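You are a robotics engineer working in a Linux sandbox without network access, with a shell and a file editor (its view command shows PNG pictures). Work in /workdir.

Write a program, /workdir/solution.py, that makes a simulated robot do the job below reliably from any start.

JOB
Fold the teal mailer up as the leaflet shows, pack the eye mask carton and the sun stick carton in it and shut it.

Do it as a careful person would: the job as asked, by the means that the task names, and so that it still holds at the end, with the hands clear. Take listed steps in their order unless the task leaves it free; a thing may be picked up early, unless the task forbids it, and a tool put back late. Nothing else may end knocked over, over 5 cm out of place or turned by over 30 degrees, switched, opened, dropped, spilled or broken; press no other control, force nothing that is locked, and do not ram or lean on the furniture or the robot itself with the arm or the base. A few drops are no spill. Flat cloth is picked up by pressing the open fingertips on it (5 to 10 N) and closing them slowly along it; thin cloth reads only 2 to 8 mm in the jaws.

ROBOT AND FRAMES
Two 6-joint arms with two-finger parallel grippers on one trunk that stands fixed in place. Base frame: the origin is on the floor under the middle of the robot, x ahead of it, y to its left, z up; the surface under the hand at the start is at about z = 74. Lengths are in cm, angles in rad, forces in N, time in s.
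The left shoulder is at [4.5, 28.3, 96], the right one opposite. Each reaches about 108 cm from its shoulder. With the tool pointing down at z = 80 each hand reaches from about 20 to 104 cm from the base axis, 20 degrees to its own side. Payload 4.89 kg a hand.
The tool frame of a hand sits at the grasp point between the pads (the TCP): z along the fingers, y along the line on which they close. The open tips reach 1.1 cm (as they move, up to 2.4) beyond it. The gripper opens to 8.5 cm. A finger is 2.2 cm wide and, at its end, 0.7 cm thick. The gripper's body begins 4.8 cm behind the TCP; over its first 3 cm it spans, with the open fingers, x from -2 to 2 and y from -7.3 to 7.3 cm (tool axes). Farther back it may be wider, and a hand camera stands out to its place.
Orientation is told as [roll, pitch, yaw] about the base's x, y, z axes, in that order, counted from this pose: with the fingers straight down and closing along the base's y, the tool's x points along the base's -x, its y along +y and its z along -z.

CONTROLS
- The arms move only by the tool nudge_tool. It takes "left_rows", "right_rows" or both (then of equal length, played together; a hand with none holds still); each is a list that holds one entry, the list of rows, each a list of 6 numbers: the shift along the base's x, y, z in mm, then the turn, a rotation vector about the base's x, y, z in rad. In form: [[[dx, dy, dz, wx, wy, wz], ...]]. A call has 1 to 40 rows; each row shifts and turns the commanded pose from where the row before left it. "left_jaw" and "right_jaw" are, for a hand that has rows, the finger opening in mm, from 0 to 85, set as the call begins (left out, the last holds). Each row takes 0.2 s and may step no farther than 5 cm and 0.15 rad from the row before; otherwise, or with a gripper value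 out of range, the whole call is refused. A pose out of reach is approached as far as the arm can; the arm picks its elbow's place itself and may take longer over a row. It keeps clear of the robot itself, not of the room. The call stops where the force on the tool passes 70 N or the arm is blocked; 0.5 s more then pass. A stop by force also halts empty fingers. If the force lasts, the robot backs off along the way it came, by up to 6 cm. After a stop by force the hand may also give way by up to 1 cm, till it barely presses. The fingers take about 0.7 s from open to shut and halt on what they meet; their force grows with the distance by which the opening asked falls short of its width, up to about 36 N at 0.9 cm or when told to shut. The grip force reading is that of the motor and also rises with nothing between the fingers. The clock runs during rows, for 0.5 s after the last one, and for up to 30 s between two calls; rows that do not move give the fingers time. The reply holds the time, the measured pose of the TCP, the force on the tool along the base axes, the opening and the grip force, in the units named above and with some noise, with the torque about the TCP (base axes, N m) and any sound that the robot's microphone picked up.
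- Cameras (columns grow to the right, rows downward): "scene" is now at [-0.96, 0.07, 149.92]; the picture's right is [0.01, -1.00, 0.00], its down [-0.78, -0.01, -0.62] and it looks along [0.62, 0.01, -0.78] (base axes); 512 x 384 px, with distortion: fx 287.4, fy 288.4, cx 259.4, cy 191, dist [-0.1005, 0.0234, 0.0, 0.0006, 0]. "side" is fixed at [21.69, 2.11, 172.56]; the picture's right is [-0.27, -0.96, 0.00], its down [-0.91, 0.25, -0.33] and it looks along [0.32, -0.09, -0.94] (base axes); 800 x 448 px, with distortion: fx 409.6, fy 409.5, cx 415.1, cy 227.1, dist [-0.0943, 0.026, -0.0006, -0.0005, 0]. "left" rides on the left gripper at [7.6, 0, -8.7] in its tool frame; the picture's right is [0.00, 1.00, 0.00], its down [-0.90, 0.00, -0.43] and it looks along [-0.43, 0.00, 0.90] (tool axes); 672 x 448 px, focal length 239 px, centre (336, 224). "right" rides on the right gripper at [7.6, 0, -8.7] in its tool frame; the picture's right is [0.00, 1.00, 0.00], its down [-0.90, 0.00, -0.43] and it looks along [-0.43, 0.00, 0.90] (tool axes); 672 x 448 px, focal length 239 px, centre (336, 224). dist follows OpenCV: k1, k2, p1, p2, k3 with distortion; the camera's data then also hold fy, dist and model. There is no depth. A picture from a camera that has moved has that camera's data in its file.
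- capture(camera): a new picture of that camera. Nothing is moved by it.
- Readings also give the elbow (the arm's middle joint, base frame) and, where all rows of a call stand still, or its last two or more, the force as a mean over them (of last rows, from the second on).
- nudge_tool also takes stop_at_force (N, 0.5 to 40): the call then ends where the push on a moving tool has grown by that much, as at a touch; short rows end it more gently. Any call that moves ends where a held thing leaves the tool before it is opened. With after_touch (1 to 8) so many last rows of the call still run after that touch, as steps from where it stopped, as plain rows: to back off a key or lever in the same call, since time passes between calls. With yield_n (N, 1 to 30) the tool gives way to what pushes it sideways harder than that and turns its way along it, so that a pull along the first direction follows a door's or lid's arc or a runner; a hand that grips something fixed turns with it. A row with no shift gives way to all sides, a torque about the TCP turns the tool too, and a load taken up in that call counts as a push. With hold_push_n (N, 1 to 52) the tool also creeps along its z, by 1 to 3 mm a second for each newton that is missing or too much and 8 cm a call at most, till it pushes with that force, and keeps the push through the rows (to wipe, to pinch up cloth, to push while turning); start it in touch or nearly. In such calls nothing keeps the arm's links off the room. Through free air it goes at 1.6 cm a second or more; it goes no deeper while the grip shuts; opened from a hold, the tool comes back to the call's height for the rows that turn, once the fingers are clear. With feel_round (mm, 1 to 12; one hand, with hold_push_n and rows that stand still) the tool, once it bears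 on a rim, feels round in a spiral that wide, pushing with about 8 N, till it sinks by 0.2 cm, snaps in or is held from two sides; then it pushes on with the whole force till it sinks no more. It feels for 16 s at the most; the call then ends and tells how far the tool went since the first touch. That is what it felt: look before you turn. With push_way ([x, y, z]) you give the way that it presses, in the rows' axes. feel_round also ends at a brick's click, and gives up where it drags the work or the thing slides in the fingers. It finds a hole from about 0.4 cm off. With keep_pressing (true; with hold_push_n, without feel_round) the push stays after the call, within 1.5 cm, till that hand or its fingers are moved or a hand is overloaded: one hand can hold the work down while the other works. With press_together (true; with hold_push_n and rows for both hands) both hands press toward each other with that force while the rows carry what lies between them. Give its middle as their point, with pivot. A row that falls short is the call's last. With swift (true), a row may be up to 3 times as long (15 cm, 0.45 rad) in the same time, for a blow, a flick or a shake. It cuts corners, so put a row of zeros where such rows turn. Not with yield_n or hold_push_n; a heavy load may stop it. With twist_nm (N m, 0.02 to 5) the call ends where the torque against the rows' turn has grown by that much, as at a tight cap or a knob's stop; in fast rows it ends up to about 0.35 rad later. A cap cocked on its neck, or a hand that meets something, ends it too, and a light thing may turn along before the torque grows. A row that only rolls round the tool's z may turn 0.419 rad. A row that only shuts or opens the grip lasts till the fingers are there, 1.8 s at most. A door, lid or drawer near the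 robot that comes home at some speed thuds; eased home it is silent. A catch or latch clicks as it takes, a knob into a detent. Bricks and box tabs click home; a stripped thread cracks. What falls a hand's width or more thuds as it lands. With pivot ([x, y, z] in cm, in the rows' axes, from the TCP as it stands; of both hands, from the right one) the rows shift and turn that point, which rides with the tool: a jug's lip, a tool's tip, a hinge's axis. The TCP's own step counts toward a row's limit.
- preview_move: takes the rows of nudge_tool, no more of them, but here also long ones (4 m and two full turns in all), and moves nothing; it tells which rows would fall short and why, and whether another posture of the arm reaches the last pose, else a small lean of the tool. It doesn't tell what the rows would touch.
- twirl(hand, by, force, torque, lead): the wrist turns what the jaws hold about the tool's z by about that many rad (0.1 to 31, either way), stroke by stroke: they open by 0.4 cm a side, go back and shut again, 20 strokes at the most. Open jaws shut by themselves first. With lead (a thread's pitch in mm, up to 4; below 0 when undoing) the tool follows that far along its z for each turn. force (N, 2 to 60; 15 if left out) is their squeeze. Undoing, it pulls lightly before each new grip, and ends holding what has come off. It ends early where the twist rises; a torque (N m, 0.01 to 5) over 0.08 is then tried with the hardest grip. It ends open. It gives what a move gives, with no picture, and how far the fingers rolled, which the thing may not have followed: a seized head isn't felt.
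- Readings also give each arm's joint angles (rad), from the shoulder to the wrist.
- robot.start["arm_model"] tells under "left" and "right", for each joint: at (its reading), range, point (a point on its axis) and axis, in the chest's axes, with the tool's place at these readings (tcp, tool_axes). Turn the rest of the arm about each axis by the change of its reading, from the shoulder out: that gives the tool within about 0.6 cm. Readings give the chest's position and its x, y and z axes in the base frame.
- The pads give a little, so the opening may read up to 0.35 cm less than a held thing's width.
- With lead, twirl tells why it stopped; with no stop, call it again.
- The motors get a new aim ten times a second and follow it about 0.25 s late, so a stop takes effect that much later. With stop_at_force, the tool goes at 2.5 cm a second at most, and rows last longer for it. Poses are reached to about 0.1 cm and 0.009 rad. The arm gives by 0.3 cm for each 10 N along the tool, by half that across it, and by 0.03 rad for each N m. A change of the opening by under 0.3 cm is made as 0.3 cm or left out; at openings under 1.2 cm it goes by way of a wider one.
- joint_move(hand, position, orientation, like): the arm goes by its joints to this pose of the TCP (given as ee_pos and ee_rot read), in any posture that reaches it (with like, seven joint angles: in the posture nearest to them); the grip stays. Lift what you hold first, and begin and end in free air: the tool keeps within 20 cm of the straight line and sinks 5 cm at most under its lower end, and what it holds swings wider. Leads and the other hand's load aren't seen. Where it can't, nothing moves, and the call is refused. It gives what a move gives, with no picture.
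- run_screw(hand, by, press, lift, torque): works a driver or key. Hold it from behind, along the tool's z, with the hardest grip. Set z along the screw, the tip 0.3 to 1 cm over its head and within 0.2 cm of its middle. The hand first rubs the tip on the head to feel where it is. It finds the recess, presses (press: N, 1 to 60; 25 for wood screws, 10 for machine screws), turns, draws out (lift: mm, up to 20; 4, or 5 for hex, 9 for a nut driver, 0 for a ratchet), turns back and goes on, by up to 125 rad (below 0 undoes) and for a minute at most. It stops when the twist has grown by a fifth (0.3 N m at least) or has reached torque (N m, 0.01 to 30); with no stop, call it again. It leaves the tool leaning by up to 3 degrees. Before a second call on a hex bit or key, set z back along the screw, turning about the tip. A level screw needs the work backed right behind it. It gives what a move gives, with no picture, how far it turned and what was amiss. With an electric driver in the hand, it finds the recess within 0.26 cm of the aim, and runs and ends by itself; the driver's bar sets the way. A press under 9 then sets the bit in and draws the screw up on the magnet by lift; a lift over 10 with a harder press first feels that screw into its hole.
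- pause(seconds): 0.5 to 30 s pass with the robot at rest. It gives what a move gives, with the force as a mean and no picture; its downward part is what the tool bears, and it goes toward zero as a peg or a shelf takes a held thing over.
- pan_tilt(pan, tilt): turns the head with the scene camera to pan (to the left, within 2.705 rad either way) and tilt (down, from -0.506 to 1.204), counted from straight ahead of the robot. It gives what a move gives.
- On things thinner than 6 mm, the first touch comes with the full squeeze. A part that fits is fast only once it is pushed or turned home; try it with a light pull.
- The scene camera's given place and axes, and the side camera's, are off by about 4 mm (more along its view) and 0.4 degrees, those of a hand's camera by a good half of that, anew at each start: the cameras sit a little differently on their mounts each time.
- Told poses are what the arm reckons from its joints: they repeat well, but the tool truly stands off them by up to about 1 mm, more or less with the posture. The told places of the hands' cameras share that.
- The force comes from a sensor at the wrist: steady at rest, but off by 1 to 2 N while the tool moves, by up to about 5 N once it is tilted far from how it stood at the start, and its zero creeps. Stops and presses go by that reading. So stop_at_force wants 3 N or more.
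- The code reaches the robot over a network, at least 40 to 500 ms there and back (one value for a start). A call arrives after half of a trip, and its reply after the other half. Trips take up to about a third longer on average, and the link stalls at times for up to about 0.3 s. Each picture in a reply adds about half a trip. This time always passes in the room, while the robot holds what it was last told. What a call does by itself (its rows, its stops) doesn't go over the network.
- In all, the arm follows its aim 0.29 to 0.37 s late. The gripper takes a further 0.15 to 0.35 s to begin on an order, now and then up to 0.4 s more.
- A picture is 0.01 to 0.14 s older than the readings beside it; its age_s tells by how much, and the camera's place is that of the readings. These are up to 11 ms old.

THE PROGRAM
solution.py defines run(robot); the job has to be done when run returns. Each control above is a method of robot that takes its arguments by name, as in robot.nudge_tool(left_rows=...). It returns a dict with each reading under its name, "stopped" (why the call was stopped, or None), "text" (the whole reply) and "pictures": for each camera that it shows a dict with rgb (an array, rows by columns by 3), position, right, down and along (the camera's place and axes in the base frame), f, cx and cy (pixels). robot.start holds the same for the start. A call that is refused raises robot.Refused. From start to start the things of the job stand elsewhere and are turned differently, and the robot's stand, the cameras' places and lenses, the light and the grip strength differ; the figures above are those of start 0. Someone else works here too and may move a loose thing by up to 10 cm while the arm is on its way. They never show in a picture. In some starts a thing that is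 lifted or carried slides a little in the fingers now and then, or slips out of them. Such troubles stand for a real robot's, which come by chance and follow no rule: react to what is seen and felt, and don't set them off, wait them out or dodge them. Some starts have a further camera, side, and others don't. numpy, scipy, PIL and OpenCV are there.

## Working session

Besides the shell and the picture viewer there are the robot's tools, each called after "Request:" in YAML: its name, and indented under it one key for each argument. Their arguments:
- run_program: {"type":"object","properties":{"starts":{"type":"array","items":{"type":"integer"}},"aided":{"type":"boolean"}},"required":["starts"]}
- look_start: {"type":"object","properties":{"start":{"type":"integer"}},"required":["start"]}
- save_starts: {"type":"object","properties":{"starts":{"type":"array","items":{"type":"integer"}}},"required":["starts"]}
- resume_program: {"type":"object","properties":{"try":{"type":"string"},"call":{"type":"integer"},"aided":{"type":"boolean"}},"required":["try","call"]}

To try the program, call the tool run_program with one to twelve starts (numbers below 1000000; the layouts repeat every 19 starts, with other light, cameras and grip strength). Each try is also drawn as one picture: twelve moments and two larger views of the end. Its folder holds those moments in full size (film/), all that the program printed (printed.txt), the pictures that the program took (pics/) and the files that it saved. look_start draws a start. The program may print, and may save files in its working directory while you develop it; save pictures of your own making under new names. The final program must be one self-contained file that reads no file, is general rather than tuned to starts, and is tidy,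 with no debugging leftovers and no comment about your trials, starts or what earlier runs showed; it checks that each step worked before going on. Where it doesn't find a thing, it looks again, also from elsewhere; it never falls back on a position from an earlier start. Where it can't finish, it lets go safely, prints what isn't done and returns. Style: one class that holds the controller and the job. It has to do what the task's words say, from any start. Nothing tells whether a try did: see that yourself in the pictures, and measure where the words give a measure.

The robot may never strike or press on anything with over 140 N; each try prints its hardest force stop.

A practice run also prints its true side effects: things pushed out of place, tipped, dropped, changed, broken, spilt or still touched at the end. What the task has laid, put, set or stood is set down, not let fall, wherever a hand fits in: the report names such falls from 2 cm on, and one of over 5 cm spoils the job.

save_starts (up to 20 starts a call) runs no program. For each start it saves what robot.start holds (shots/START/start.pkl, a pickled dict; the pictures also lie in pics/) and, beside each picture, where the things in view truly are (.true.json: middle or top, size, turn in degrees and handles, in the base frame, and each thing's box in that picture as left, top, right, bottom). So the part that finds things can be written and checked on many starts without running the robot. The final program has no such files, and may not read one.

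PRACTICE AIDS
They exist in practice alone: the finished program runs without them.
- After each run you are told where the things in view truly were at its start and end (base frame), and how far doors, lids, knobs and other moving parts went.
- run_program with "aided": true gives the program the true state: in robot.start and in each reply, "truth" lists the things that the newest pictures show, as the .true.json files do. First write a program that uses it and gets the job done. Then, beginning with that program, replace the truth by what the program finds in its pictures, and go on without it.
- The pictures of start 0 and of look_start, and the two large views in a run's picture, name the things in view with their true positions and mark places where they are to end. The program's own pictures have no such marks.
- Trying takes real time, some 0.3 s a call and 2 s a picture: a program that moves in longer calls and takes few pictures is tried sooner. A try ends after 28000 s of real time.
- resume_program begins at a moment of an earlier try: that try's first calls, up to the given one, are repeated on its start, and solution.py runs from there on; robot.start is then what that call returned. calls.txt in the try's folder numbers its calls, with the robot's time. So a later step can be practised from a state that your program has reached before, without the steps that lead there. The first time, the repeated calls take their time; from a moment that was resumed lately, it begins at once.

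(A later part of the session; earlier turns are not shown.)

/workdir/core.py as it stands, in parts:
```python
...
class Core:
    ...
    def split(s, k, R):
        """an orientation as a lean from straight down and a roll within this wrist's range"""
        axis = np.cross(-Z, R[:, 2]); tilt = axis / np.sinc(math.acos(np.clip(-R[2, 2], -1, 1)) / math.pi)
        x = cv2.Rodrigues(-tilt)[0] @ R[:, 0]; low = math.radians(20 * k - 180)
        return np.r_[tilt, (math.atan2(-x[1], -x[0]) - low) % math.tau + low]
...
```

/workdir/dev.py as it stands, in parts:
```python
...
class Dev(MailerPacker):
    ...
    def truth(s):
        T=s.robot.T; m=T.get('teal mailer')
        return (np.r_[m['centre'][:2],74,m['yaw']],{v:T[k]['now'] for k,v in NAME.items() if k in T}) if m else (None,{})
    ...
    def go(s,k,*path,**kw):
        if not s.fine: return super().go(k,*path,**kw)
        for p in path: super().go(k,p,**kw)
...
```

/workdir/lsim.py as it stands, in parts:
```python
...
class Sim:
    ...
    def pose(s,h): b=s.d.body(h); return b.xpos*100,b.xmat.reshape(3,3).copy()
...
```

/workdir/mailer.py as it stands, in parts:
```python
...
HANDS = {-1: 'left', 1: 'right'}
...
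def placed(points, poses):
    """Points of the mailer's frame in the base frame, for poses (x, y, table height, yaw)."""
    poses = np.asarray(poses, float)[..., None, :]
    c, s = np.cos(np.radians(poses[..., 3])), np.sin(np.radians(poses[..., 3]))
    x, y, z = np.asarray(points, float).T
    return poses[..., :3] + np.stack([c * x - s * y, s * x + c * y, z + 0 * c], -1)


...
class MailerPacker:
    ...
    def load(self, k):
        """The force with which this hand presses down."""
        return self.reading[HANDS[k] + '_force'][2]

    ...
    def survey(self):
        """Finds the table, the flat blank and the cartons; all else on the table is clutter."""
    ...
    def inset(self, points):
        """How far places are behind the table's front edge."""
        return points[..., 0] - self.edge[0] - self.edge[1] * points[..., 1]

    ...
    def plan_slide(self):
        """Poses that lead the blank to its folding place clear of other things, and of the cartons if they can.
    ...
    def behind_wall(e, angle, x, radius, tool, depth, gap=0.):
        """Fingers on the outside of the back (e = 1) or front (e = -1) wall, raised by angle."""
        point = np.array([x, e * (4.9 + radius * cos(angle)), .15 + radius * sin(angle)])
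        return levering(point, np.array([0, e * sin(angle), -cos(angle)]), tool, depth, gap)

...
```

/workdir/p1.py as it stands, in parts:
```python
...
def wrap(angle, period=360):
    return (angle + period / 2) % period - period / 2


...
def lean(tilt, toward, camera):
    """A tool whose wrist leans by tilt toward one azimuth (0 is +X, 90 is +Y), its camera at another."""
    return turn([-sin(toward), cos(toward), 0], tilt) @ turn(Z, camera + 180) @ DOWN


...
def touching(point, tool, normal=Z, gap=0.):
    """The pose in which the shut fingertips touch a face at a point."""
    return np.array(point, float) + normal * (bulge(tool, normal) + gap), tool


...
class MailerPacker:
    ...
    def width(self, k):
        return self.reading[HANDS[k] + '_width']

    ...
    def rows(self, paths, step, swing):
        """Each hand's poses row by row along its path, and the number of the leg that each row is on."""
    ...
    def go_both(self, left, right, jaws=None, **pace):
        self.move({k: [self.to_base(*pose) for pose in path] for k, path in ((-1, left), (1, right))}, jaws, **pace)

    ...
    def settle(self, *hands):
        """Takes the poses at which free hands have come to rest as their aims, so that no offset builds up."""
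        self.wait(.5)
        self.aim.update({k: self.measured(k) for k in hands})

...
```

Request:
run_program:
  starts: [126,134]
  aided: true

```text
start 126: the program ran to its end; ended at 145 s after 71 calls; force stops 0; side effects: none; picture: runs/052_start126/film.png
truly, at the start (base frame, cm): teal mailer middle [71.8, -4.5, 74.1], turned 169.0 degrees; eye mask carton middle [63.0, 34.2, 74.9], turned 137.0 degrees; teal mailer inside top [71.7, -4.9, 74.3], turned 169.0 degrees; sun stick carton middle [81.1, -37.5, 74.9], turned -47.0 degrees; teal mailer tuck flap middle [67.6, -27.0, 74.1], turned to -0.0 degrees (shut 90.0, open 0.0); teal mailer lid middle [68.9, -19.8, 74.1], turned to -0.0 degrees (shut 90.0, open 0.0); pink rugby ball middle [87.5, 37.0, 79.6], turned 93.0 degrees; teal mailer right lid wing middle [58.8, -17.9, 74.1], turned to 0.0 degrees (shut 90.0, open 0.0); teal mailer left lid wing middle [79.1, -21.7, 74.1], turned to 0.0 degrees (shut 90.0, open 0.0); teal mailer back wall middle [70.4, -12.2, 74.1], turned to -0.0 degrees (shut 90.0, open 0.0); teal mailer right back ear middle [59.5, -10.0, 74.1], turned to 0.0 degrees (shut 90.0, open 0.0); teal mailer left back ear middle [81.3, -14.1, 74.1], turned to 0.0 degrees (shut 90.0, open 0.0); teal mailer right outer wall middle [59.7, -2.2, 74.1], turned to -0.0 degrees (shut 90.0, open 0.0); teal mailer left outer wall middle [83.9, -6.8, 74.1], turned to -0.0 degrees (shut 90.0, open 0.0); teal mailer right front ear middle [62.3, 5.1, 74.1], turned to -0.0 degrees (shut 90.0, open 0.0); teal mailer right wall top middle [56.5, -1.6, 74.1], turned to -0.0 degrees (shut 90.0, open 0.0)
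truly, at the end (base frame, cm): teal mailer middle [54.6, 0.0, 74.2], turned -89.0 degrees; eye mask carton middle [63.0, 34.2, 74.9], turned 137.0 degrees; teal mailer inside top [55.0, 0.0, 74.3], turned -89.0 degrees; sun stick carton middle [81.1, -37.5, 74.9], turned -47.0 degrees; teal mailer right lid wing middle [61.4, -10.2, 84.7], turned to 0.0 degrees (shut 90.0, open 0.0); teal mailer left lid wing middle [60.9, 10.5, 84.7], turned to 0.0 degrees (shut 90.0, open 0.0); teal mailer tuck flap middle [62.1, 0.2, 91.9], turned to 1.1 degrees (shut 90.0, open 0.0); teal mailer lid middle [61.2, 0.1, 84.7], turned to 1.4 degrees (shut 90.0, open 0.0); teal mailer left back ear middle [59.7, 11.2, 76.9], turned to -1.0 degrees (shut 90.0, open 0.0); teal mailer right back ear middle [60.3, -11.0, 76.9], turned to -1.0 degrees (shut 90.0, open 0.0); teal mailer left front ear middle [48.8, 11.0, 76.9], turned to -0.9 degrees (shut 90.0, open 0.0); teal mailer left wall top middle [54.2, 15.6, 74.2], turned to -0.7 degrees (shut 90.0, open 0.0); teal mailer left inner wall middle [54.2, 18.8, 74.2], turned to 0.7 degrees (shut 90.0, open 0.0); teal mailer right front ear middle [49.3, -11.2, 76.9], turned to -0.9 degrees (shut 90.0, open 0.0); teal mailer left outer wall middle [54.3, 12.3, 74.2], turned to 0.1 degrees (shut 90.0, open 0.0); teal mailer right wall top middle [55.0, -15.6, 74.2], turned to 0.0 degrees (shut 90.0, open 0.0)
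truly, parts that move: teal mailer tuck flap turns from 90 (shut) to 0 (open) degrees: -0 at the start, -0 to 1.7 on the way, 1.1 at the end; teal mailer lid turns from 90 (shut) to 0 (open) degrees: -0 at the start, -0.4 to 10.7 on the way, 1.4 at the end; teal mailer right lid wing turns from 90 (shut) to 0 (open) degrees: 0 at the start, 0 to 0 on the way, 0 at the end; teal mailer left lid wing turns from 90 (shut) to 0 (open) degrees: 0 at the start, 0 to 0 on the way, 0 at the end; teal mailer back wall turns from 90 (shut) to 0 (open) degrees: -0 at the start, -1.3 to 140.3 on the way, 80.4 at the end; teal mailer right back ear turns from 90 (shut) to 0 (open) degrees: 0 at the start, -8.6 to 0 on the way, -1 at the end; teal mailer left back ear turns from 90 (shut) to 0 (open) degrees: 0 at the start, -8.6 to 0 on the way, -1 at the end; teal mailer right outer wall turns from 90 (shut) to 0 (open) degrees: -0 at the start, -0 to 0.1 on the way, 0.1 at the end
The mailer is folded, packed and shut.

start 134: the program ran to its end; ended at 152 s after 72 calls; force stops 1, the hardest at 70 N; side effects: none; picture: runs/052_start134/film.png
truly, at the start (base frame, cm): teal mailer middle [71.2, 5.0, 74.1], turned -137.0 degrees; eye mask carton middle [59.2, 28.2, 74.9], turned -80.0 degrees; teal mailer inside top [71.5, 4.7, 74.3], turned -137.0 degrees; sun stick carton middle [77.7, -28.8, 74.9], turned 35.0 degrees; teal mailer front wall middle [65.9, 10.7, 74.1], turned to 0.0 degrees (shut 90.0, open 0.0); teal mailer left front ear middle [74.1, 18.2, 74.1], turned to -0.0 degrees (shut 90.0, open 0.0); teal mailer right lid wing middle [74.4, -13.4, 74.1], turned to 0.0 degrees (shut 90.0, open 0.0); teal mailer right front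 ear middle [57.9, 3.0, 74.1], turned to -0.0 degrees (shut 90.0, open 0.0); teal mailer right back ear middle [68.4, -8.2, 74.1], turned to 0.0 degrees (shut 90.0, open 0.0); teal mailer right inner wall middle [57.6, -7.9, 74.1], turned to -0.0 degrees (shut 90.0, open 0.0); teal mailer right wall top middle [59.9, -5.7, 74.1], turned to -0.0 degrees (shut 90.0, open 0.0); teal mailer right outer wall middle [62.3, -3.4, 74.1], turned to -0.0 degrees (shut 90.0, open 0.0); teal mailer left outer wall middle [80.2, 13.4, 74.1], turned to -0.0 degrees (shut 90.0, open 0.0); teal mailer left wall top middle [82.6, 15.7, 74.1], turned to -0.0 degrees (shut 90.0, open 0.0); teal mailer lid middle [81.9, -6.3, 74.1], turned to -0.0 degrees (shut 90.0, open 0.0); teal mailer back wall middle [76.6, -0.7, 74.1], turned to -0.0 degrees (shut 90.0, open 0.0)
truly, at the end (base frame, cm): teal mailer middle [49.5, -2.0, 74.2], turned -89.0 degrees; eye mask carton middle [59.2, 28.2, 74.9], turned -80.0 degrees; teal mailer inside top [49.9, -2.0, 74.3], turned -89.0 degrees; sun stick carton middle [77.7, -28.8, 74.9], turned 35.0 degrees; teal mailer right lid wing middle [56.5, -12.2, 84.6], turned to 0.0 degrees (shut 90.0, open 0.0); teal mailer left lid wing middle [56.1, 8.5, 84.6], turned to 0.0 degrees (shut 90.0, open 0.0); teal mailer tuck flap middle [57.4, -1.8, 91.9], turned to 1.1 degrees (shut 90.0, open 0.0); teal mailer lid middle [56.3, -1.8, 84.6], turned to 1.4 degrees (shut 90.0, open 0.0); teal mailer right back ear middle [55.2, -13.0, 76.9], turned to -0.9 degrees (shut 90.0, open 0.0); teal mailer left back ear middle [54.8, 9.3, 76.9], turned to -0.9 degrees (shut 90.0, open 0.0); teal mailer left front ear middle [43.8, 9.0, 76.9], turned to -0.8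 degrees (shut 90.0, open 0.0); teal mailer left wall top middle [49.2, 13.6, 74.2], turned to -0.8 degrees (shut 90.0, open 0.0); teal mailer left inner wall middle [49.2, 16.8, 74.2], turned to 0.7 degrees (shut 90.0, open 0.0); teal mailer right front ear middle [44.2, -13.2, 76.9], turned to -0.8 degrees (shut 90.0, open 0.0); teal mailer left outer wall middle [49.3, 10.3, 74.2], turned to 0.0 degrees (shut 90.0, open 0.0); teal mailer right wall top middle [49.8, -17.6, 74.2], turned to 0.0 degrees (shut 90.0, open 0.0)
truly, parts that move: teal mailer front wall turns from 90 (shut) to 0 (open) degrees: 0 at the start, 0 to 138.7 on the way, 78.1 at the end; teal mailer left front ear turns from 90 (shut) to 0 (open) degrees: -0 at the start, -8 to 0.1 on the way, -0.8 at the end; teal mailer right lid wing turns from 90 (shut) to 0 (open) degrees: 0 at the start, 0 to 0 on the way, 0 at the end; teal mailer right front ear turns from 90 (shut) to 0 (open) degrees: -0 at the start, -8 to -0 on the way, -0.8 at the end; teal mailer right back ear turns from 90 (shut) to 0 (open) degrees: 0 at the start, -6.2 to 0.1 on the way, -0.9 at the end; teal mailer right inner wall turns from 90 (shut) to 0 (open) degrees: -0 at the start, -0 to -0 on the way, 0 at the end; teal mailer right wall top turns from 90 (shut) to 0 (open) degrees: -0 at the start, -0 to 0.1 on the way, 0 at the end; teal mailer right outer wall turns from 90 (shut) to 0 (open) degrees: -0 at the start, -0 to 0.1 on the way, 0.1 at the end
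The mailer is folded, packed and shut.
```

```bash
cd /workdir; sed -n 1,12p runs/052_start134/log.txt | cut -c1-200; sed -n 3,14p runs/052_start134/trace.txt | cut -c1-200; echo; grep -n "L75[2-5]" runs/052_start126/trace.txt | cut -c1-200
cat > c25.py <<'E'
import pickle,sys,numpy as np
from mailer import *
import lsim
d=pickle.load(open('runs/052_start134/look01.pkl','rb'))
class R: pass
r=R(); st=pickle.load(open('shots/1/start.pkl','rb')); r.start=st
b=MailerPacker(r); pics=dict(d['pics']); r.capture=lambda camera:dict(pictures={camera:pics[camera]})
b.withdraw=lambda p:None; b.survey(); path,count,cs=b.plan_slide(); np.set_printoptions(precision=1,suppress=True,linewidth=200)
print(b.edge,cs)
for p in path[:count:3]: print(p,*[placed([cs[k]+np.sign(cs[k])*(.95,.95,0)],p)[0,:2] for k in HANDS])
E
python c25.py
```

```text
[4 t4] edge True 47.90 -0.02
[4 t4] locate 1 mis 0.00 (71.3 4.9 74.00 -136.8) err 0.07 -0.08 0.2 
[7 t10] locate 1 mis 0.00 (71.4 5.0 74.00 -136.3) err 0.22 0.02 0.7 
   call 11 STOP stopped in row 31 (right hand): the force on the tool passed its limit at 70 N (the readings are from after th
Looking again, as the robot stopped in row 31 (right hand): the force on the tool passed its limit at 70 N (the readings are from after the stop); the commanded pose is now the measured one.
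[17 t29] edge True 47.91 -0.05
[17 t29] locate 1 mis 0.00 (56.7 -2.2 73.99 -113.8) err -0.14 -0.11 0.2 
[20 t36] locate 1 mis 0.00 (56.9 -2.0 73.99 -113.2) err 0.09 0.13 0.8 
[25 t50] stroke True [  56.66   -2.21   73.99 -113.83] -> [ 56.41  -2.    73.99 -89.95] [-13.5   -5.05] [13.5   5.05] str 0 
[29 t53] locate 1 mis 0.00 (56.6 -1.9 74.00 -91.5) err -0.02 0.13 -0.5 
[32 t56] locate 1 mis 0.02 (56.7 -1.9 74.00 -91.0) err 0.08 0.09 -0.0 
[37 t66] stroke True [ 56.58  -1.87  74.   -91.52] -> [ 49.41  -1.87  74.   -89.95] [-13.5    5.05] [13.5   5.05] str 0 
5 t10 L655 l(-15.4 -7.4 5.1)F(-0 -0 0)w0.0 r(15.4 7.3 5.0)F(-0 -1 1)w0.0 | box -0.0 -0.1 -0 t0 
8 t12 L662 l(-15.5 -7.3 1.2)F(0 0 -0)w0.0 r(15.3 7.4 1.0)F(0 -1 1)w0.0 | box 0.2 -0.1 -1 t0 
9 t13 L665 l(-15.4 -7.4 0.0)F(0 -0 2)w0.0 r(15.4 7.3 -0.0)F(3 -2 7)w0.0 | box 0.2 -0.1 -1 t0 
10 t15 L673 l(-14.3 -6.2 0.0)F(-1 -1 3)w0.0 r(14.3 6.2 -0.0)F(3 2 7)w0.0 | box 0.1 -0.1 -1 t0 
11 t22 L674 l(4.5 -16.3 0.0)F(-0 0 -0)w0.0 r(26.2 6.1 0.0)F(-0 -1 1)w0.0 | box 15.5 -5.0 22 t0  STOP
12 t24 L1054 l(4.5 -16.2 29.6)F(-0 0 -0)w0.0 | box 15.5 -5.0 22 t0 
13 t26 L1054 r(26.1 6.1 29.6)F(0 -0 0)w0.0 | box 15.5 -5.0 22 t0 
14 t28 L449 l(-3.4 -22.9 41.6)F(-0 0 -1)w0.0 r(29.8 11.7 41.6)F(0 -1 0)w0.0 | box 15.5 -5.0 22 t0 
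15 t29 L269 | box 15.5 -5.0 22 t0 
18 t36 L655 l(-15.4 -7.4 5.0)F(0 0 -0)w0.0 r(15.4 7.3 5.0)F(-0 -0 1)w0.0 | box -0.2 0.1 -0 t0 
21 t37 L662 l(-15.5 -7.4 1.1)F(-0 -0 -0)w0.0 r(15.4 7.4 1.0)F(-0 -0 1)w0.0 | box 0.2 -0.0 -1 t0 
22 t39 L665 l(-15.4 -7.4 0.0)F(0 -0 3)w0.0 r(15.5 7.4 0.0)F(1 -1 6)w0.0 | box 0.2 -0.0 -1 t0 

38:54 t96 L752 l(-2.5 2.3 1.8)F(-0 0 0)w0.0 r(2.6 -12.7 3.0)F(1 0 1)w0.0 | box 0.1 -0.0 -0 t0 
39:55 t97 L754 l(-2.5 2.3 0.3)F(-3 -7 28)w0.0 r(2.5 -11.8 -1.3)F(1 0 -0)w0.0 | box 0.1 -0.0 -0 t0 
40:56 t101 L755 l(-2.5 2.6 0.3)F(-3 2 25)w0.0 r(2.5 -1.5 3.1)F(0 -7 3)w0.0 | box 0.1 0.4 1 t0 F=137 LFe=-4 RFe=-4
[47.9 -0. ] {-1: array([-13.5,  -5. ,  -0. ]), 1: array([13.5,  5. ,  0. ])}
[  71.3    4.9   74.  -136.8] [77.7 19.2] [64.8 -9.3]
[  68.6    4.    74.  -136.7] [75.  18.3] [ 62.2 -10.2]
[  65.9    3.1   74.  -136.6] [72.3 17.4] [ 59.6 -11.2]
[  63.3    2.2   74.  -136.5] [69.6 16.5] [ 56.9 -12.1]
[  60.6    1.4   74.  -136.3] [66.9 15.7] [ 54.3 -13. ]
[  59.7    0.6   74.  -134.3] [65.5 15.1] [ 53.9 -14. ]
[  58.9   -0.3   74.  -132.2] [64.1 14.5] [ 53.6 -15. ]
[  58.    -1.1   74.  -130.1] [62.7 13.9] [ 53.3 -16. ]
[  57.2   -1.9   74.  -128. ] [61.3 13.2] [ 53.  -16.9]
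[  57.    -1.9   74.  -118.5] [58.6 13.7] [ 55.4 -17.5]
[  56.8   -1.9   74.  -109. ] [55.8 13.7] [ 57.8 -17.5]
[ 56.6  -2.   74.  -99.5] [53.1 13.3] [ 60.1 -17.2]
[ 56.4  -2.   74.  -90. ] [50.4 12.4] [ 62.4 -16.4]
```

```bash
cd /workdir; cat > t8.py <<'E'
import sys; sys.path.insert(0,'/workdir')
import dev, contextlib, traceback
from dev import *
class Fine(Dev):
    def move(s,paths,jaws=None,step=4.5,swing=.13):
        if swing==.09 and not getattr(s,'did',0):
            s.did=1; n=len(paths[1])
            super().move({k:p[:26] for k,p in paths.items()},jaws,step,swing)
            poses,_=s.rows({k:p[26:] for k,p in paths.items()},.5,.03)
            for i in range(1,len(poses[1])):
                super().move({k:[p[i]] for k,p in poses.items()},jaws,step,swing)
                print('fine',i,np.array(s.reading['right_ee_pos']),np.array(s.reading['right_force']),np.array(s.reading['right_joint angles']),s.width(1))
        else: super().move(paths,jaws,step,swing)
def trials(b,N):
    R=np.random.default_rng(1); holder,lifter=lean(25,170,260),lean(26,270,360); res={}
    lift=lambda a,gap=0.:b.behind_wall(-1,a,2.5,5.92,lifter,1.7,gap)
    b.go_both([touching((-9,0,12),holder),touching((-2.5,2.3,1.5),holder)],[((14,-10,16),lifter),((2.5,-12.7,3),lifter)],{-1:0,1:0})
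    for i in range(N):
        p,A=b.truth(); b.pose[[0,1]]=p[:2]; b.pose[3]+=wrap(p[3]-b.pose[3]); d=(-1.1,-.6)[i%2]; o=R.normal(size=2)*.1
        if b.inset(b.pose)>5.5 or abs(wrap(b.pose[3]+90))>15: print('drifted',b.pose); break
        r=res.setdefault(d,[0,0,[],[]]); r[0]+=1
        try:
            b.go_both([touching((-2.5+o[0],2.3+o[1],d),holder)],[((2.5,-11.7,-1.3),lifter)],step=2); r[2].append(b.load(-1))
            b.go(1,lift(0,.3),lift(10),lift(20),lift(30),lift(10),lift(0,.3),((2.5,-11.7,-1.3),lifter),step=1.5)
        except InterruptedError as e: r[1]+=1; print('SPIKE',i,d,str(e)[:40])
        b.go_both([touching((-2.5,2.3,1.5),holder)],[((2.5,-12.2,-1.3),lifter)]); r[3].append(b.truth()[0][0]-p[0])
        if i%10==9: b.settle(-1,1)
    print('RES',{d:(r[0],r[1],'F %.0f'%np.mean(r[2]),'slide %.3f'%np.mean(r[3])) for d,r in res.items()})
def run(robot):
    m=[t for t in robot.start['truth'] if t['name']=='teal mailer'][0]
    with open('log.txt','w',buffering=1) as f, contextlib.redirect_stdout(f):
        try:
            if abs(m['yaw']+137)<1: b=Fine(robot); b.last=1; b.run()
            else: b=Dev(robot); b.last=2; b.run(); trials(b,110)
        except Exception: traceback.print_exc(file=f)
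    print(open('log.txt').read().strip().split('\n')[-1][:200])
E
cat > solution.py <<'E'
import sys; sys.path.insert(0,'/workdir')
from t8 import run
E
python -c "import solution"
```

```text
(no output)
```

Request:
run_program:
  starts: [134,70,126,132]
  aided: true

```text
start 134: the program ran to its end; ended at 64 s after 48 calls; force stops 0; side effects: none; picture: runs/053_start134/film.png
truly, at the start (base frame, cm): teal mailer middle [71.2, 5.0, 74.1], turned -137.0 degrees; eye mask carton middle [59.2, 28.2, 74.9], turned -80.0 degrees; teal mailer inside top [71.5, 4.7, 74.3], turned -137.0 degrees; sun stick carton middle [77.7, -28.8, 74.9], turned 35.0 degrees; teal mailer front wall middle [65.9, 10.7, 74.1], turned to 0.0 degrees (shut 90.0, open 0.0); teal mailer left front ear middle [74.1, 18.2, 74.1], turned to -0.0 degrees (shut 90.0, open 0.0); teal mailer right lid wing middle [74.4, -13.4, 74.1], turned to 0.0 degrees (shut 90.0, open 0.0); teal mailer right front ear middle [57.9, 3.0, 74.1], turned to -0.0 degrees (shut 90.0, open 0.0); teal mailer right back ear middle [68.4, -8.2, 74.1], turned to 0.0 degrees (shut 90.0, open 0.0); teal mailer right inner wall middle [57.6, -7.9, 74.1], turned to -0.0 degrees (shut 90.0, open 0.0); teal mailer right wall top middle [59.9, -5.7, 74.1], turned to -0.0 degrees (shut 90.0, open 0.0); teal mailer right outer wall middle [62.3, -3.4, 74.1], turned to -0.0 degrees (shut 90.0, open 0.0); teal mailer left outer wall middle [80.2, 13.4, 74.1], turned to -0.0 degrees (shut 90.0, open 0.0); teal mailer left wall top middle [82.6, 15.7, 74.1], turned to -0.0 degrees (shut 90.0, open 0.0); teal mailer lid middle [81.9, -6.3, 74.1], turned to -0.0 degrees (shut 90.0, open 0.0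); teal mailer back wall middle [76.6, -0.7, 74.1], turned to -0.0 degrees (shut 90.0, open 0.0)
truly, at the end (base frame, cm): teal mailer middle [49.5, -2.0, 74.2], turned -90.0 degrees; eye mask carton middle [59.2, 28.2, 74.9], turned -80.0 degrees; teal mailer inside top [49.9, -2.0, 74.3], turned -90.0 degrees; sun stick carton middle [77.7, -28.8, 74.9], turned 35.0 degrees; teal mailer left wall top middle [49.5, 13.6, 74.2], turned to 0.1 degrees (shut 90.0, open 0.0); teal mailer left inner wall middle [49.5, 16.8, 74.2], turned to 0.0 degrees (shut 90.0, open 0.0); teal mailer right back ear middle [57.2, -13.1, 74.2], turned to 0.0 degrees (shut 90.0, open 0.0); teal mailer left outer wall middle [49.5, 10.3, 74.1], turned to -0.0 degrees (shut 90.0, open 0.0); teal mailer left back ear middle [57.2, 9.1, 74.2], turned to 0.0 degrees (shut 90.0, open 0.0); teal mailer right wall top middle [49.5, -17.6, 74.2], turned to 0.0 degrees (shut 90.0, open 0.0); teal mailer right inner wall middle [49.5, -20.8, 74.2], turned to 0.0 degrees (shut 90.0, open 0.0); teal mailer right outer wall middle [49.5, -14.3, 74.1], turned to -0.0 degrees (shut 90.0, open 0.0); teal mailer right lid wing middle [65.0, -12.3, 74.2], turned to 0.0 degrees (shut 90.0, open 0.0); teal mailer left front ear middle [41.8, 9.1, 74.2], turned to 0.0 degrees (shut 90.0, open 0.0); teal mailer left lid wing middle [65.0, 8.4, 74.2], turned to 0.0 degrees (shut 90.0, open 0.0); teal mailer right front ear middle [41.8, -13.1, 74.2], turned to 0.0 degrees (shut 90.0, open 0.0)
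truly, parts that move: teal mailer front wall turns from 90 (shut) to 0 (open) degrees: 0 at the start, 0 to 0 on the way, 0 at the end; teal mailer left front ear turns from 90 (shut) to 0 (open) degrees: -0 at the start, -0 to 0.1 on the way, 0 at the end; teal mailer right lid wing turns from 90 (shut) to 0 (open) degrees: 0 at the start, 0 to 0 on the way, 0 at the end; teal mailer right front ear turns from 90 (shut) to 0 (open) degrees: -0 at the start, -0 to -0 on the way, 0 at the end; teal mailer right back ear turns from 90 (shut) to 0 (open) degrees: 0 at the start, 0 to 0 on the way, 0 at the end; teal mailer right inner wall turns from 90 (shut) to 0 (open) degrees: -0 at the start, -0 to -0 on the way, 0 at the end; teal mailer right wall top turns from 90 (shut) to 0 (open) degrees: -0 at the start, -0 to 0.1 on the way, 0 at the end; teal mailer right outer wall turns from 90 (shut) to 0 (open) degrees: -0 at the start, -0 to -0 on the way, -0 at the end
The mailer is folded, packed and shut.

start 70: the program ran to its end; ended at 471 s after 294 calls; force stops 0; side effects: none; picture: runs/053_start70/film.png
truly, at the start (base frame, cm): teal mailer middle [51.2, -19.4, 74.1], turned -92.0 degrees; eye mask carton middle [49.0, 17.3, 74.9], turned -15.0 degrees; teal mailer inside top [51.6, -19.4, 74.3], turned -92.0 degrees; sun stick carton middle [57.0, -57.5, 74.9], turned -48.0 degrees; teal mailer left inner wall middle [51.7, -0.6, 74.1], turned to -0.0 degrees (shut 90.0, open 0.0); teal mailer left wall top middle [51.6, -3.8, 74.1], turned to -0.0 degrees (shut 90.0, open 0.0); teal mailer right inner wall middle [50.7, -38.2, 74.1], turned to -0.0 degrees (shut 90.0, open 0.0); teal mailer left outer wall middle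 [51.5, -7.1, 74.1], turned to -0.0 degrees (shut 90.0, open 0.0); teal mailer left back ear middle [59.2, -8.5, 74.1], turned to 0.0 degrees (shut 90.0, open 0.0); teal mailer right wall top middle [50.8, -35.0, 74.1], turned to -0.0 degrees (shut 90.0, open 0.0); teal mailer left front ear middle [43.8, -8.1, 74.1], turned to -0.0 degrees (shut 90.0, open 0.0); teal mailer left lid wing middle [67.0, -9.5, 74.1], turned to 0.0 degrees (shut 90.0, open 0.0); teal mailer right outer wall middle [50.9, -31.7, 74.1], turned to -0.0 degrees (shut 90.0, open 0.0); pink rugby ball middle [72.5, 27.0, 79.6], turned 93.0 degrees; teal mailer right front ear middle [43.2, -30.3, 74.1], turned to -0.0 degrees (shut 90.0, open 0.0); teal mailer right back ear middle [58.6, -30.7, 74.1], turned to 0.0 degrees (shut 90.0, open 0.0)
truly, at the end (base frame, cm): teal mailer middle [43.7, -0.5, 74.2], turned -83.0 degrees; eye mask carton middle [55.0, 30.1, 74.9], turned 0.0 degrees; teal mailer inside top [44.1, -0.5, 74.3], turned -83.0 degrees; sun stick carton middle [57.0, -57.5, 74.9], turned -48.0 degrees; teal mailer front wall middle [36.0, -1.4, 74.9], turned to 14.8 degrees (shut 90.0, open 0.0); teal mailer back wall middle [51.1, 0.4, 75.6], turned to 29.9 degrees (shut 90.0, open 0.0); teal mailer left back ear middle [49.6, 11.4, 75.5], turned to -0.0 degrees (shut 90.0, open 0.0); teal mailer left outer wall middle [42.2, 11.7, 74.2], turned to 0.1 degrees (shut 90.0, open 0.0); teal mailer right front ear middle [37.4, -12.5, 74.9], turned to -0.0 degrees (shut 90.0, open 0.0); teal mailer lid middle [57.7, 1.2, 79.4], turned to -0.2 degrees (shut 90.0, open 0.0); teal mailer left wall top middle [41.8, 15.0, 74.2], turned to -0.0 degrees (shut 90.0, open 0.0);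 teal mailer left front ear middle [34.8, 9.6, 74.9], turned to 0.1 degrees (shut 90.0, open 0.0); teal mailer left lid wing middle [56.5, 11.4, 79.4], turned to 0.0 degrees (shut 90.0, open 0.0); teal mailer right back ear middle [52.3, -10.7, 75.5], turned to -0.0 degrees (shut 90.0, open 0.0); teal mailer left inner wall middle [41.4, 18.1, 74.2], turned to -0.0 degrees (shut 90.0, open 0.0); teal mailer right outer wall middle [45.1, -12.7, 74.2], turned to 0.0 degrees (shut 90.0, open 0.0)
truly, parts that move: teal mailer left inner wall turns from 90 (shut) to 0 (open) degrees: -0 at the start, -0 to -0 on the way, -0 at the end; teal mailer left wall top turns from 90 (shut) to 0 (open) degrees: -0 at the start, -0 to -0 on the way, -0 at the end; teal mailer right inner wall turns from 90 (shut) to 0 (open) degrees: -0 at the start, -0 to -0 on the way, 0 at the end; teal mailer left outer wall turns from 90 (shut) to 0 (open) degrees: -0 at the start, -0 to 0.8 on the way, 0.1 at the end; teal mailer left back ear turns from 90 (shut) to 0 (open) degrees: 0 at the start, 0 to 0 on the way, -0 at the end; teal mailer right wall top turns from 90 (shut) to 0 (open) degrees: -0 at the start, -0 to 0.1 on the way, 0.1 at the end; teal mailer left front ear turns from 90 (shut) to 0 (open) degrees: -0 at the start, -0 to 0.1 on the way, 0.1 at the end; teal mailer left lid wing turns from 90 (shut) to 0 (open) degrees: 0 at the start, 0 to 0 on the way, 0 at the end
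RES {-1.1: (39, 0, 'F 31', 'slide 0.046'), -0.6: (39, 0, 'F 19', 'slide 0.062')}

start 126: the program ran to its end; ended at 389 s after 250 calls; force stops 0; side effects: none; picture: runs/053_start126/film.png
truly, at the start (base frame, cm): teal mailer middle [71.8, -4.5, 74.1], turned 169.0 degrees; eye mask carton middle [63.0, 34.2, 74.9], turned 137.0 degrees; teal mailer inside top [71.7, -4.9, 74.3], turned 169.0 degrees; sun stick carton middle [81.1, -37.5, 74.9], turned -47.0 degrees; teal mailer tuck flap middle [67.6, -27.0, 74.1], turned to -0.0 degrees (shut 90.0, open 0.0); teal mailer lid middle [68.9, -19.8, 74.1], turned to -0.0 degrees (shut 90.0, open 0.0); pink rugby ball middle [87.5, 37.0, 79.6], turned 93.0 degrees; teal mailer right lid wing middle [58.8, -17.9, 74.1], turned to 0.0 degrees (shut 90.0, open 0.0); teal mailer left lid wing middle [79.1, -21.7, 74.1], turned to 0.0 degrees (shut 90.0, open 0.0); teal mailer back wall middle [70.4, -12.2, 74.1], turned to -0.0 degrees (shut 90.0, open 0.0); teal mailer right back ear middle [59.5, -10.0, 74.1], turned to 0.0 degrees (shut 90.0, open 0.0); teal mailer left back ear middle [81.3, -14.1, 74.1], turned to 0.0 degrees (shut 90.0, open 0.0); teal mailer right outer wall middle [59.7, -2.2, 74.1], turned to -0.0 degrees (shut 90.0, open 0.0); teal mailer left outer wall middle [83.9, -6.8, 74.1], turned to -0.0 degrees (shut 90.0, open 0.0); teal mailer right front ear middle [62.3, 5.1, 74.1], turned to -0.0 degrees (shut 90.0, open 0.0); teal mailer right wall top middle [56.5, -1.6, 74.1], turned to -0.0 degrees (shut 90.0, open 0.0)
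truly, at the end (base frame, cm): teal mailer middle [58.5, -1.0, 74.2], turned -82.0 degrees; eye mask carton middle [63.0, 34.2, 74.9], turned 137.0 degrees; teal mailer inside top [58.8, -1.0, 74.3], turned -82.0 degrees; sun stick carton middle [81.1, -37.5, 74.9], turned -47.0 degrees; teal mailer front wall middle [50.8, -2.1, 74.9], turned to 14.6 degrees (shut 90.0, open 0.0); teal mailer back wall middle [65.8, 0.0, 75.6], turned to 30.1 degrees (shut 90.0, open 0.0); teal mailer left back ear middle [64.1, 11.0, 75.6], turned to -0.0 degrees (shut 90.0, open 0.0); teal mailer left outer wall middle [56.7, 11.1, 74.2], turned to 0.2 degrees (shut 90.0, open 0.0); teal mailer right front ear middle [52.5, -13.1, 74.9], turned to 0.0 degrees (shut 90.0, open 0.0); teal mailer lid middle [72.4, 1.0, 79.5], turned to -0.2 degrees (shut 90.0, open 0.0); teal mailer left wall top middle [56.2, 14.4, 74.2], turned to -0.0 degrees (shut 90.0, open 0.0); teal mailer left front ear middle [49.3, 8.9, 74.9], turned to 0.0 degrees (shut 90.0, open 0.0); teal mailer left lid wing middle [70.9, 11.2, 79.5], turned to 0.0 degrees (shut 90.0, open 0.0); teal mailer right back ear middle [67.3, -11.0, 75.6], turned to -0.0 degrees (shut 90.0, open 0.0); teal mailer left inner wall middle [55.8, 17.6, 74.2], turned to -0.0 degrees (shut 90.0, open 0.0); teal mailer right outer wall middle [60.2, -13.2, 74.2], turned to 0.0 degrees (shut 90.0, open 0.0)
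truly, parts that move: teal mailer tuck flap turns from 90 (shut) to 0 (open) degrees: -0 at the start, -0 to 1.7 on the way, 1.4 at the end; teal mailer lid turns from 90 (shut) to 0 (open) degrees: -0 at the start, -0.4 to 10.8 on the way, -0.2 at the end; teal mailer right lid wing turns from 90 (shut) to 0 (open) degrees: 0 at the start, 0 to 0 on the way, 0 at the end; teal mailer left lid wing turns from 90 (shut) to 0 (open) degrees: 0 at the start, 0 to 0 on the way, 0 at the end; teal mailer back wall turns from 90 (shut) to 0 (open) degrees: -0 at the start, -1.3 to 68.2 on the way, 30.1 at the end; teal mailer right back ear turns from 90 (shut) to 0 (open) degrees: 0 at the start, 0 to 0 on the way, -0 at the end; teal mailer left back ear turns from 90 (shut) to 0 (open) degrees: 0 at the start, 0 to 0 on the way, -0 at the end; teal mailer right outer wall turns from 90 (shut) to 0 (open) degrees: -0 at the start, -0 to 0.2 on the way, 0 at the end
RES {-1.1: (32, 0, 'F 28', 'slide 0.075'), -0.6: (31, 0, 'F 17', 'slide 0.058')}

start 132: the program ran to its end; ended at 483 s after 297 calls; force stops 0; side effects: none; picture: runs/053_start132/film.png
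truly, at the start (base frame, cm): teal mailer middle [62.7, -9.4, 74.1], turned -131.0 degrees; eye mask carton middle [61.3, 14.1, 74.9], turned -65.0 degrees; teal mailer inside top [63.0, -9.6, 74.3], turned -131.0 degrees; sun stick carton middle [64.2, -38.2, 74.9], turned -22.0 degrees; teal mailer right lid wing middle [67.4, -27.4, 74.1], turned to 0.0 degrees (shut 90.0, open 0.0); teal mailer right back ear middle [61.1, -22.8, 74.1], turned to 0.0 degrees (shut 90.0, open 0.0); teal mailer right inner wall middle [50.2, -23.4, 74.1], turned to -0.0 degrees (shut 90.0, open 0.0); teal mailer right wall top middle [52.3, -21.0, 74.1], turned to -0.0 degrees (shut 90.0, open 0.0); teal mailer right outer wall middle [54.5, -18.6, 74.1], turned to -0.0 degrees (shut 90.0, open 0.0); teal mailer lid middle [74.3, -19.7, 74.1], turned to -0.0 degrees (shut 90.0, open 0.0); teal mailer back wall middle [68.5, -14.6, 74.1], turned to -0.0 degrees (shut 90.0, open 0.0); teal mailer tuck flap middle [79.8, -24.5, 74.1], turned to -0.0 degrees (shut 90.0, open 0.0); teal mailer left front ear middle [64.3, 4.1, 74.1], turned to -0.0 degrees (shut 90.0, open 0.0); teal mailer right front ear middle [49.5, -12.6, 74.1], turned to -0.0 degrees (shut 90.0, open 0.0); teal mailer front wall middle [56.8, -4.2, 74.1], turned to 0.0 degrees (shut 90.0, open 0.0); teal mailer left outer wall middle [70.8, -0.2, 74.1], turned to -0.0 degrees (shut 90.0, open 0.0)
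truly, at the end (base frame, cm): teal mailer middle [53.6, -1.4, 74.2], turned -82.0 degrees; eye mask carton middle [64.7, 30.5, 74.9], turned 0.0 degrees; teal mailer inside top [54.0, -1.4, 74.3], turned -82.0 degrees; sun stick carton middle [64.2, -38.2, 74.9], turned -22.0 degrees; teal mailer front wall middle [46.0, -2.5, 74.9], turned to 14.4 degrees (shut 90.0, open 0.0); teal mailer back wall middle [61.0, -0.3, 75.6], turned to 29.1 degrees (shut 90.0, open 0.0); teal mailer left back ear middle [59.3, 10.6, 75.5], turned to -0.0 degrees (shut 90.0, open 0.0); teal mailer left outer wall middle [51.8, 10.8, 74.2], turned to 0.1 degrees (shut 90.0, open 0.0); teal mailer right front ear middle [47.7, -13.5, 74.8], turned to -0.0 degrees (shut 90.0, open 0.0); teal mailer lid middle [67.7, 0.6, 79.3], turned to -0.3 degrees (shut 90.0, open 0.0); teal mailer left wall top middle [51.4, 14.0, 74.2], turned to -0.0 degrees (shut 90.0, open 0.0); teal mailer left front ear middle [44.5, 8.5, 74.8], turned to -0.0 degrees (shut 90.0, open 0.0); teal mailer left lid wing middle [66.2, 10.9, 79.3], turned to -0.0 degrees (shut 90.0, open 0.0); teal mailer right back ear middle [62.5, -11.4, 75.5], turned to -0.0 degrees (shut 90.0, open 0.0); teal mailer left inner wall middle [50.9, 17.2, 74.2], turned to -0.0 degrees (shut 90.0, open 0.0); teal mailer right outer wall middle [55.4, -13.6, 74.2], turned to 0.1 degrees (shut 90.0, open 0.0)
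truly, parts that move: teal mailer right lid wing turns from 90 (shut) to 0 (open) degrees: 0 at the start, 0 to 0 on the way, 0 at the end; teal mailer right back ear turns from 90 (shut) to 0 (open) degrees: 0 at the start, 0 to 0 on the way, -0 at the end; teal mailer right inner wall turns from 90 (shut) to 0 (open) degrees: -0 at the start, -0 to -0 on the way, 0 at the end; teal mailer right wall top turns from 90 (shut) to 0 (open) degrees: -0 at the start, -0 to -0 on the way, 0 at the end; teal mailer right outer wall turns from 90 (shut) to 0 (open) degrees: -0 at the start, -0 to 0.2 on the way, 0.1 at the end; teal mailer lid turns from 90 (shut) to 0 (open) degrees: -0 at the start, -0.3 to 11.5 on the way, -0.3 at the end; teal mailer back wall turns from 90 (shut) to 0 (open) degrees: -0 at the start, -0 to 66.2 on the way, 29.1 at the end; teal mailer tuck flap turns from 90 (shut) to 0 (open) degrees: -0 at the start, -0 to 1.7 on the way, 1.4 at the end
RES {-1.1: (40, 0, 'F 30', 'slide 0.045'), -0.6: (39, 0, 'F 18', 'slide 0.069')}
```

```bash
cd /workdir && ls && cmp mailer.py old/050/mailer.py && echo same && wc -l old/050/mailer.py && head -c 600 solution.py
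```

```text
__pycache__
c1.py
c10.py
c11.py
c12.py
c13.py
c14.py
c15.py
c16.py
c17.py
c18.py
c19.py
c2.py
c20.py
c21.py
c22.py
c23.py
c24.py
c25.py
c3.py
c4.py
c5.py
c6.py
c7.py
c8.py
c9.py
core.py
dev.py
devsol.py
e1.py
ed.py
f.sh
kin.py
l
lall.sh
lib0.py
lib1.py
looks.py
lr.sh
lrand.py
lrun.py
lsim.py
mailer.py
mk.sh
mock.py
mont.py
odd.sh
old
p1.py
p2.py
p3.py
p4.py
pics
pv.py
pvs.py
runs
shots
solution.py
start0
steps.py
t1.py
t2.py
t3.py
t4.py
t5.py
t6.py
t7.py
t8.py
tab.py
tab2.py
v
vis.py
same
1165 old/050/mailer.py
import sys; sys.path.insert(0,'/workdir')
from t8 import run
```

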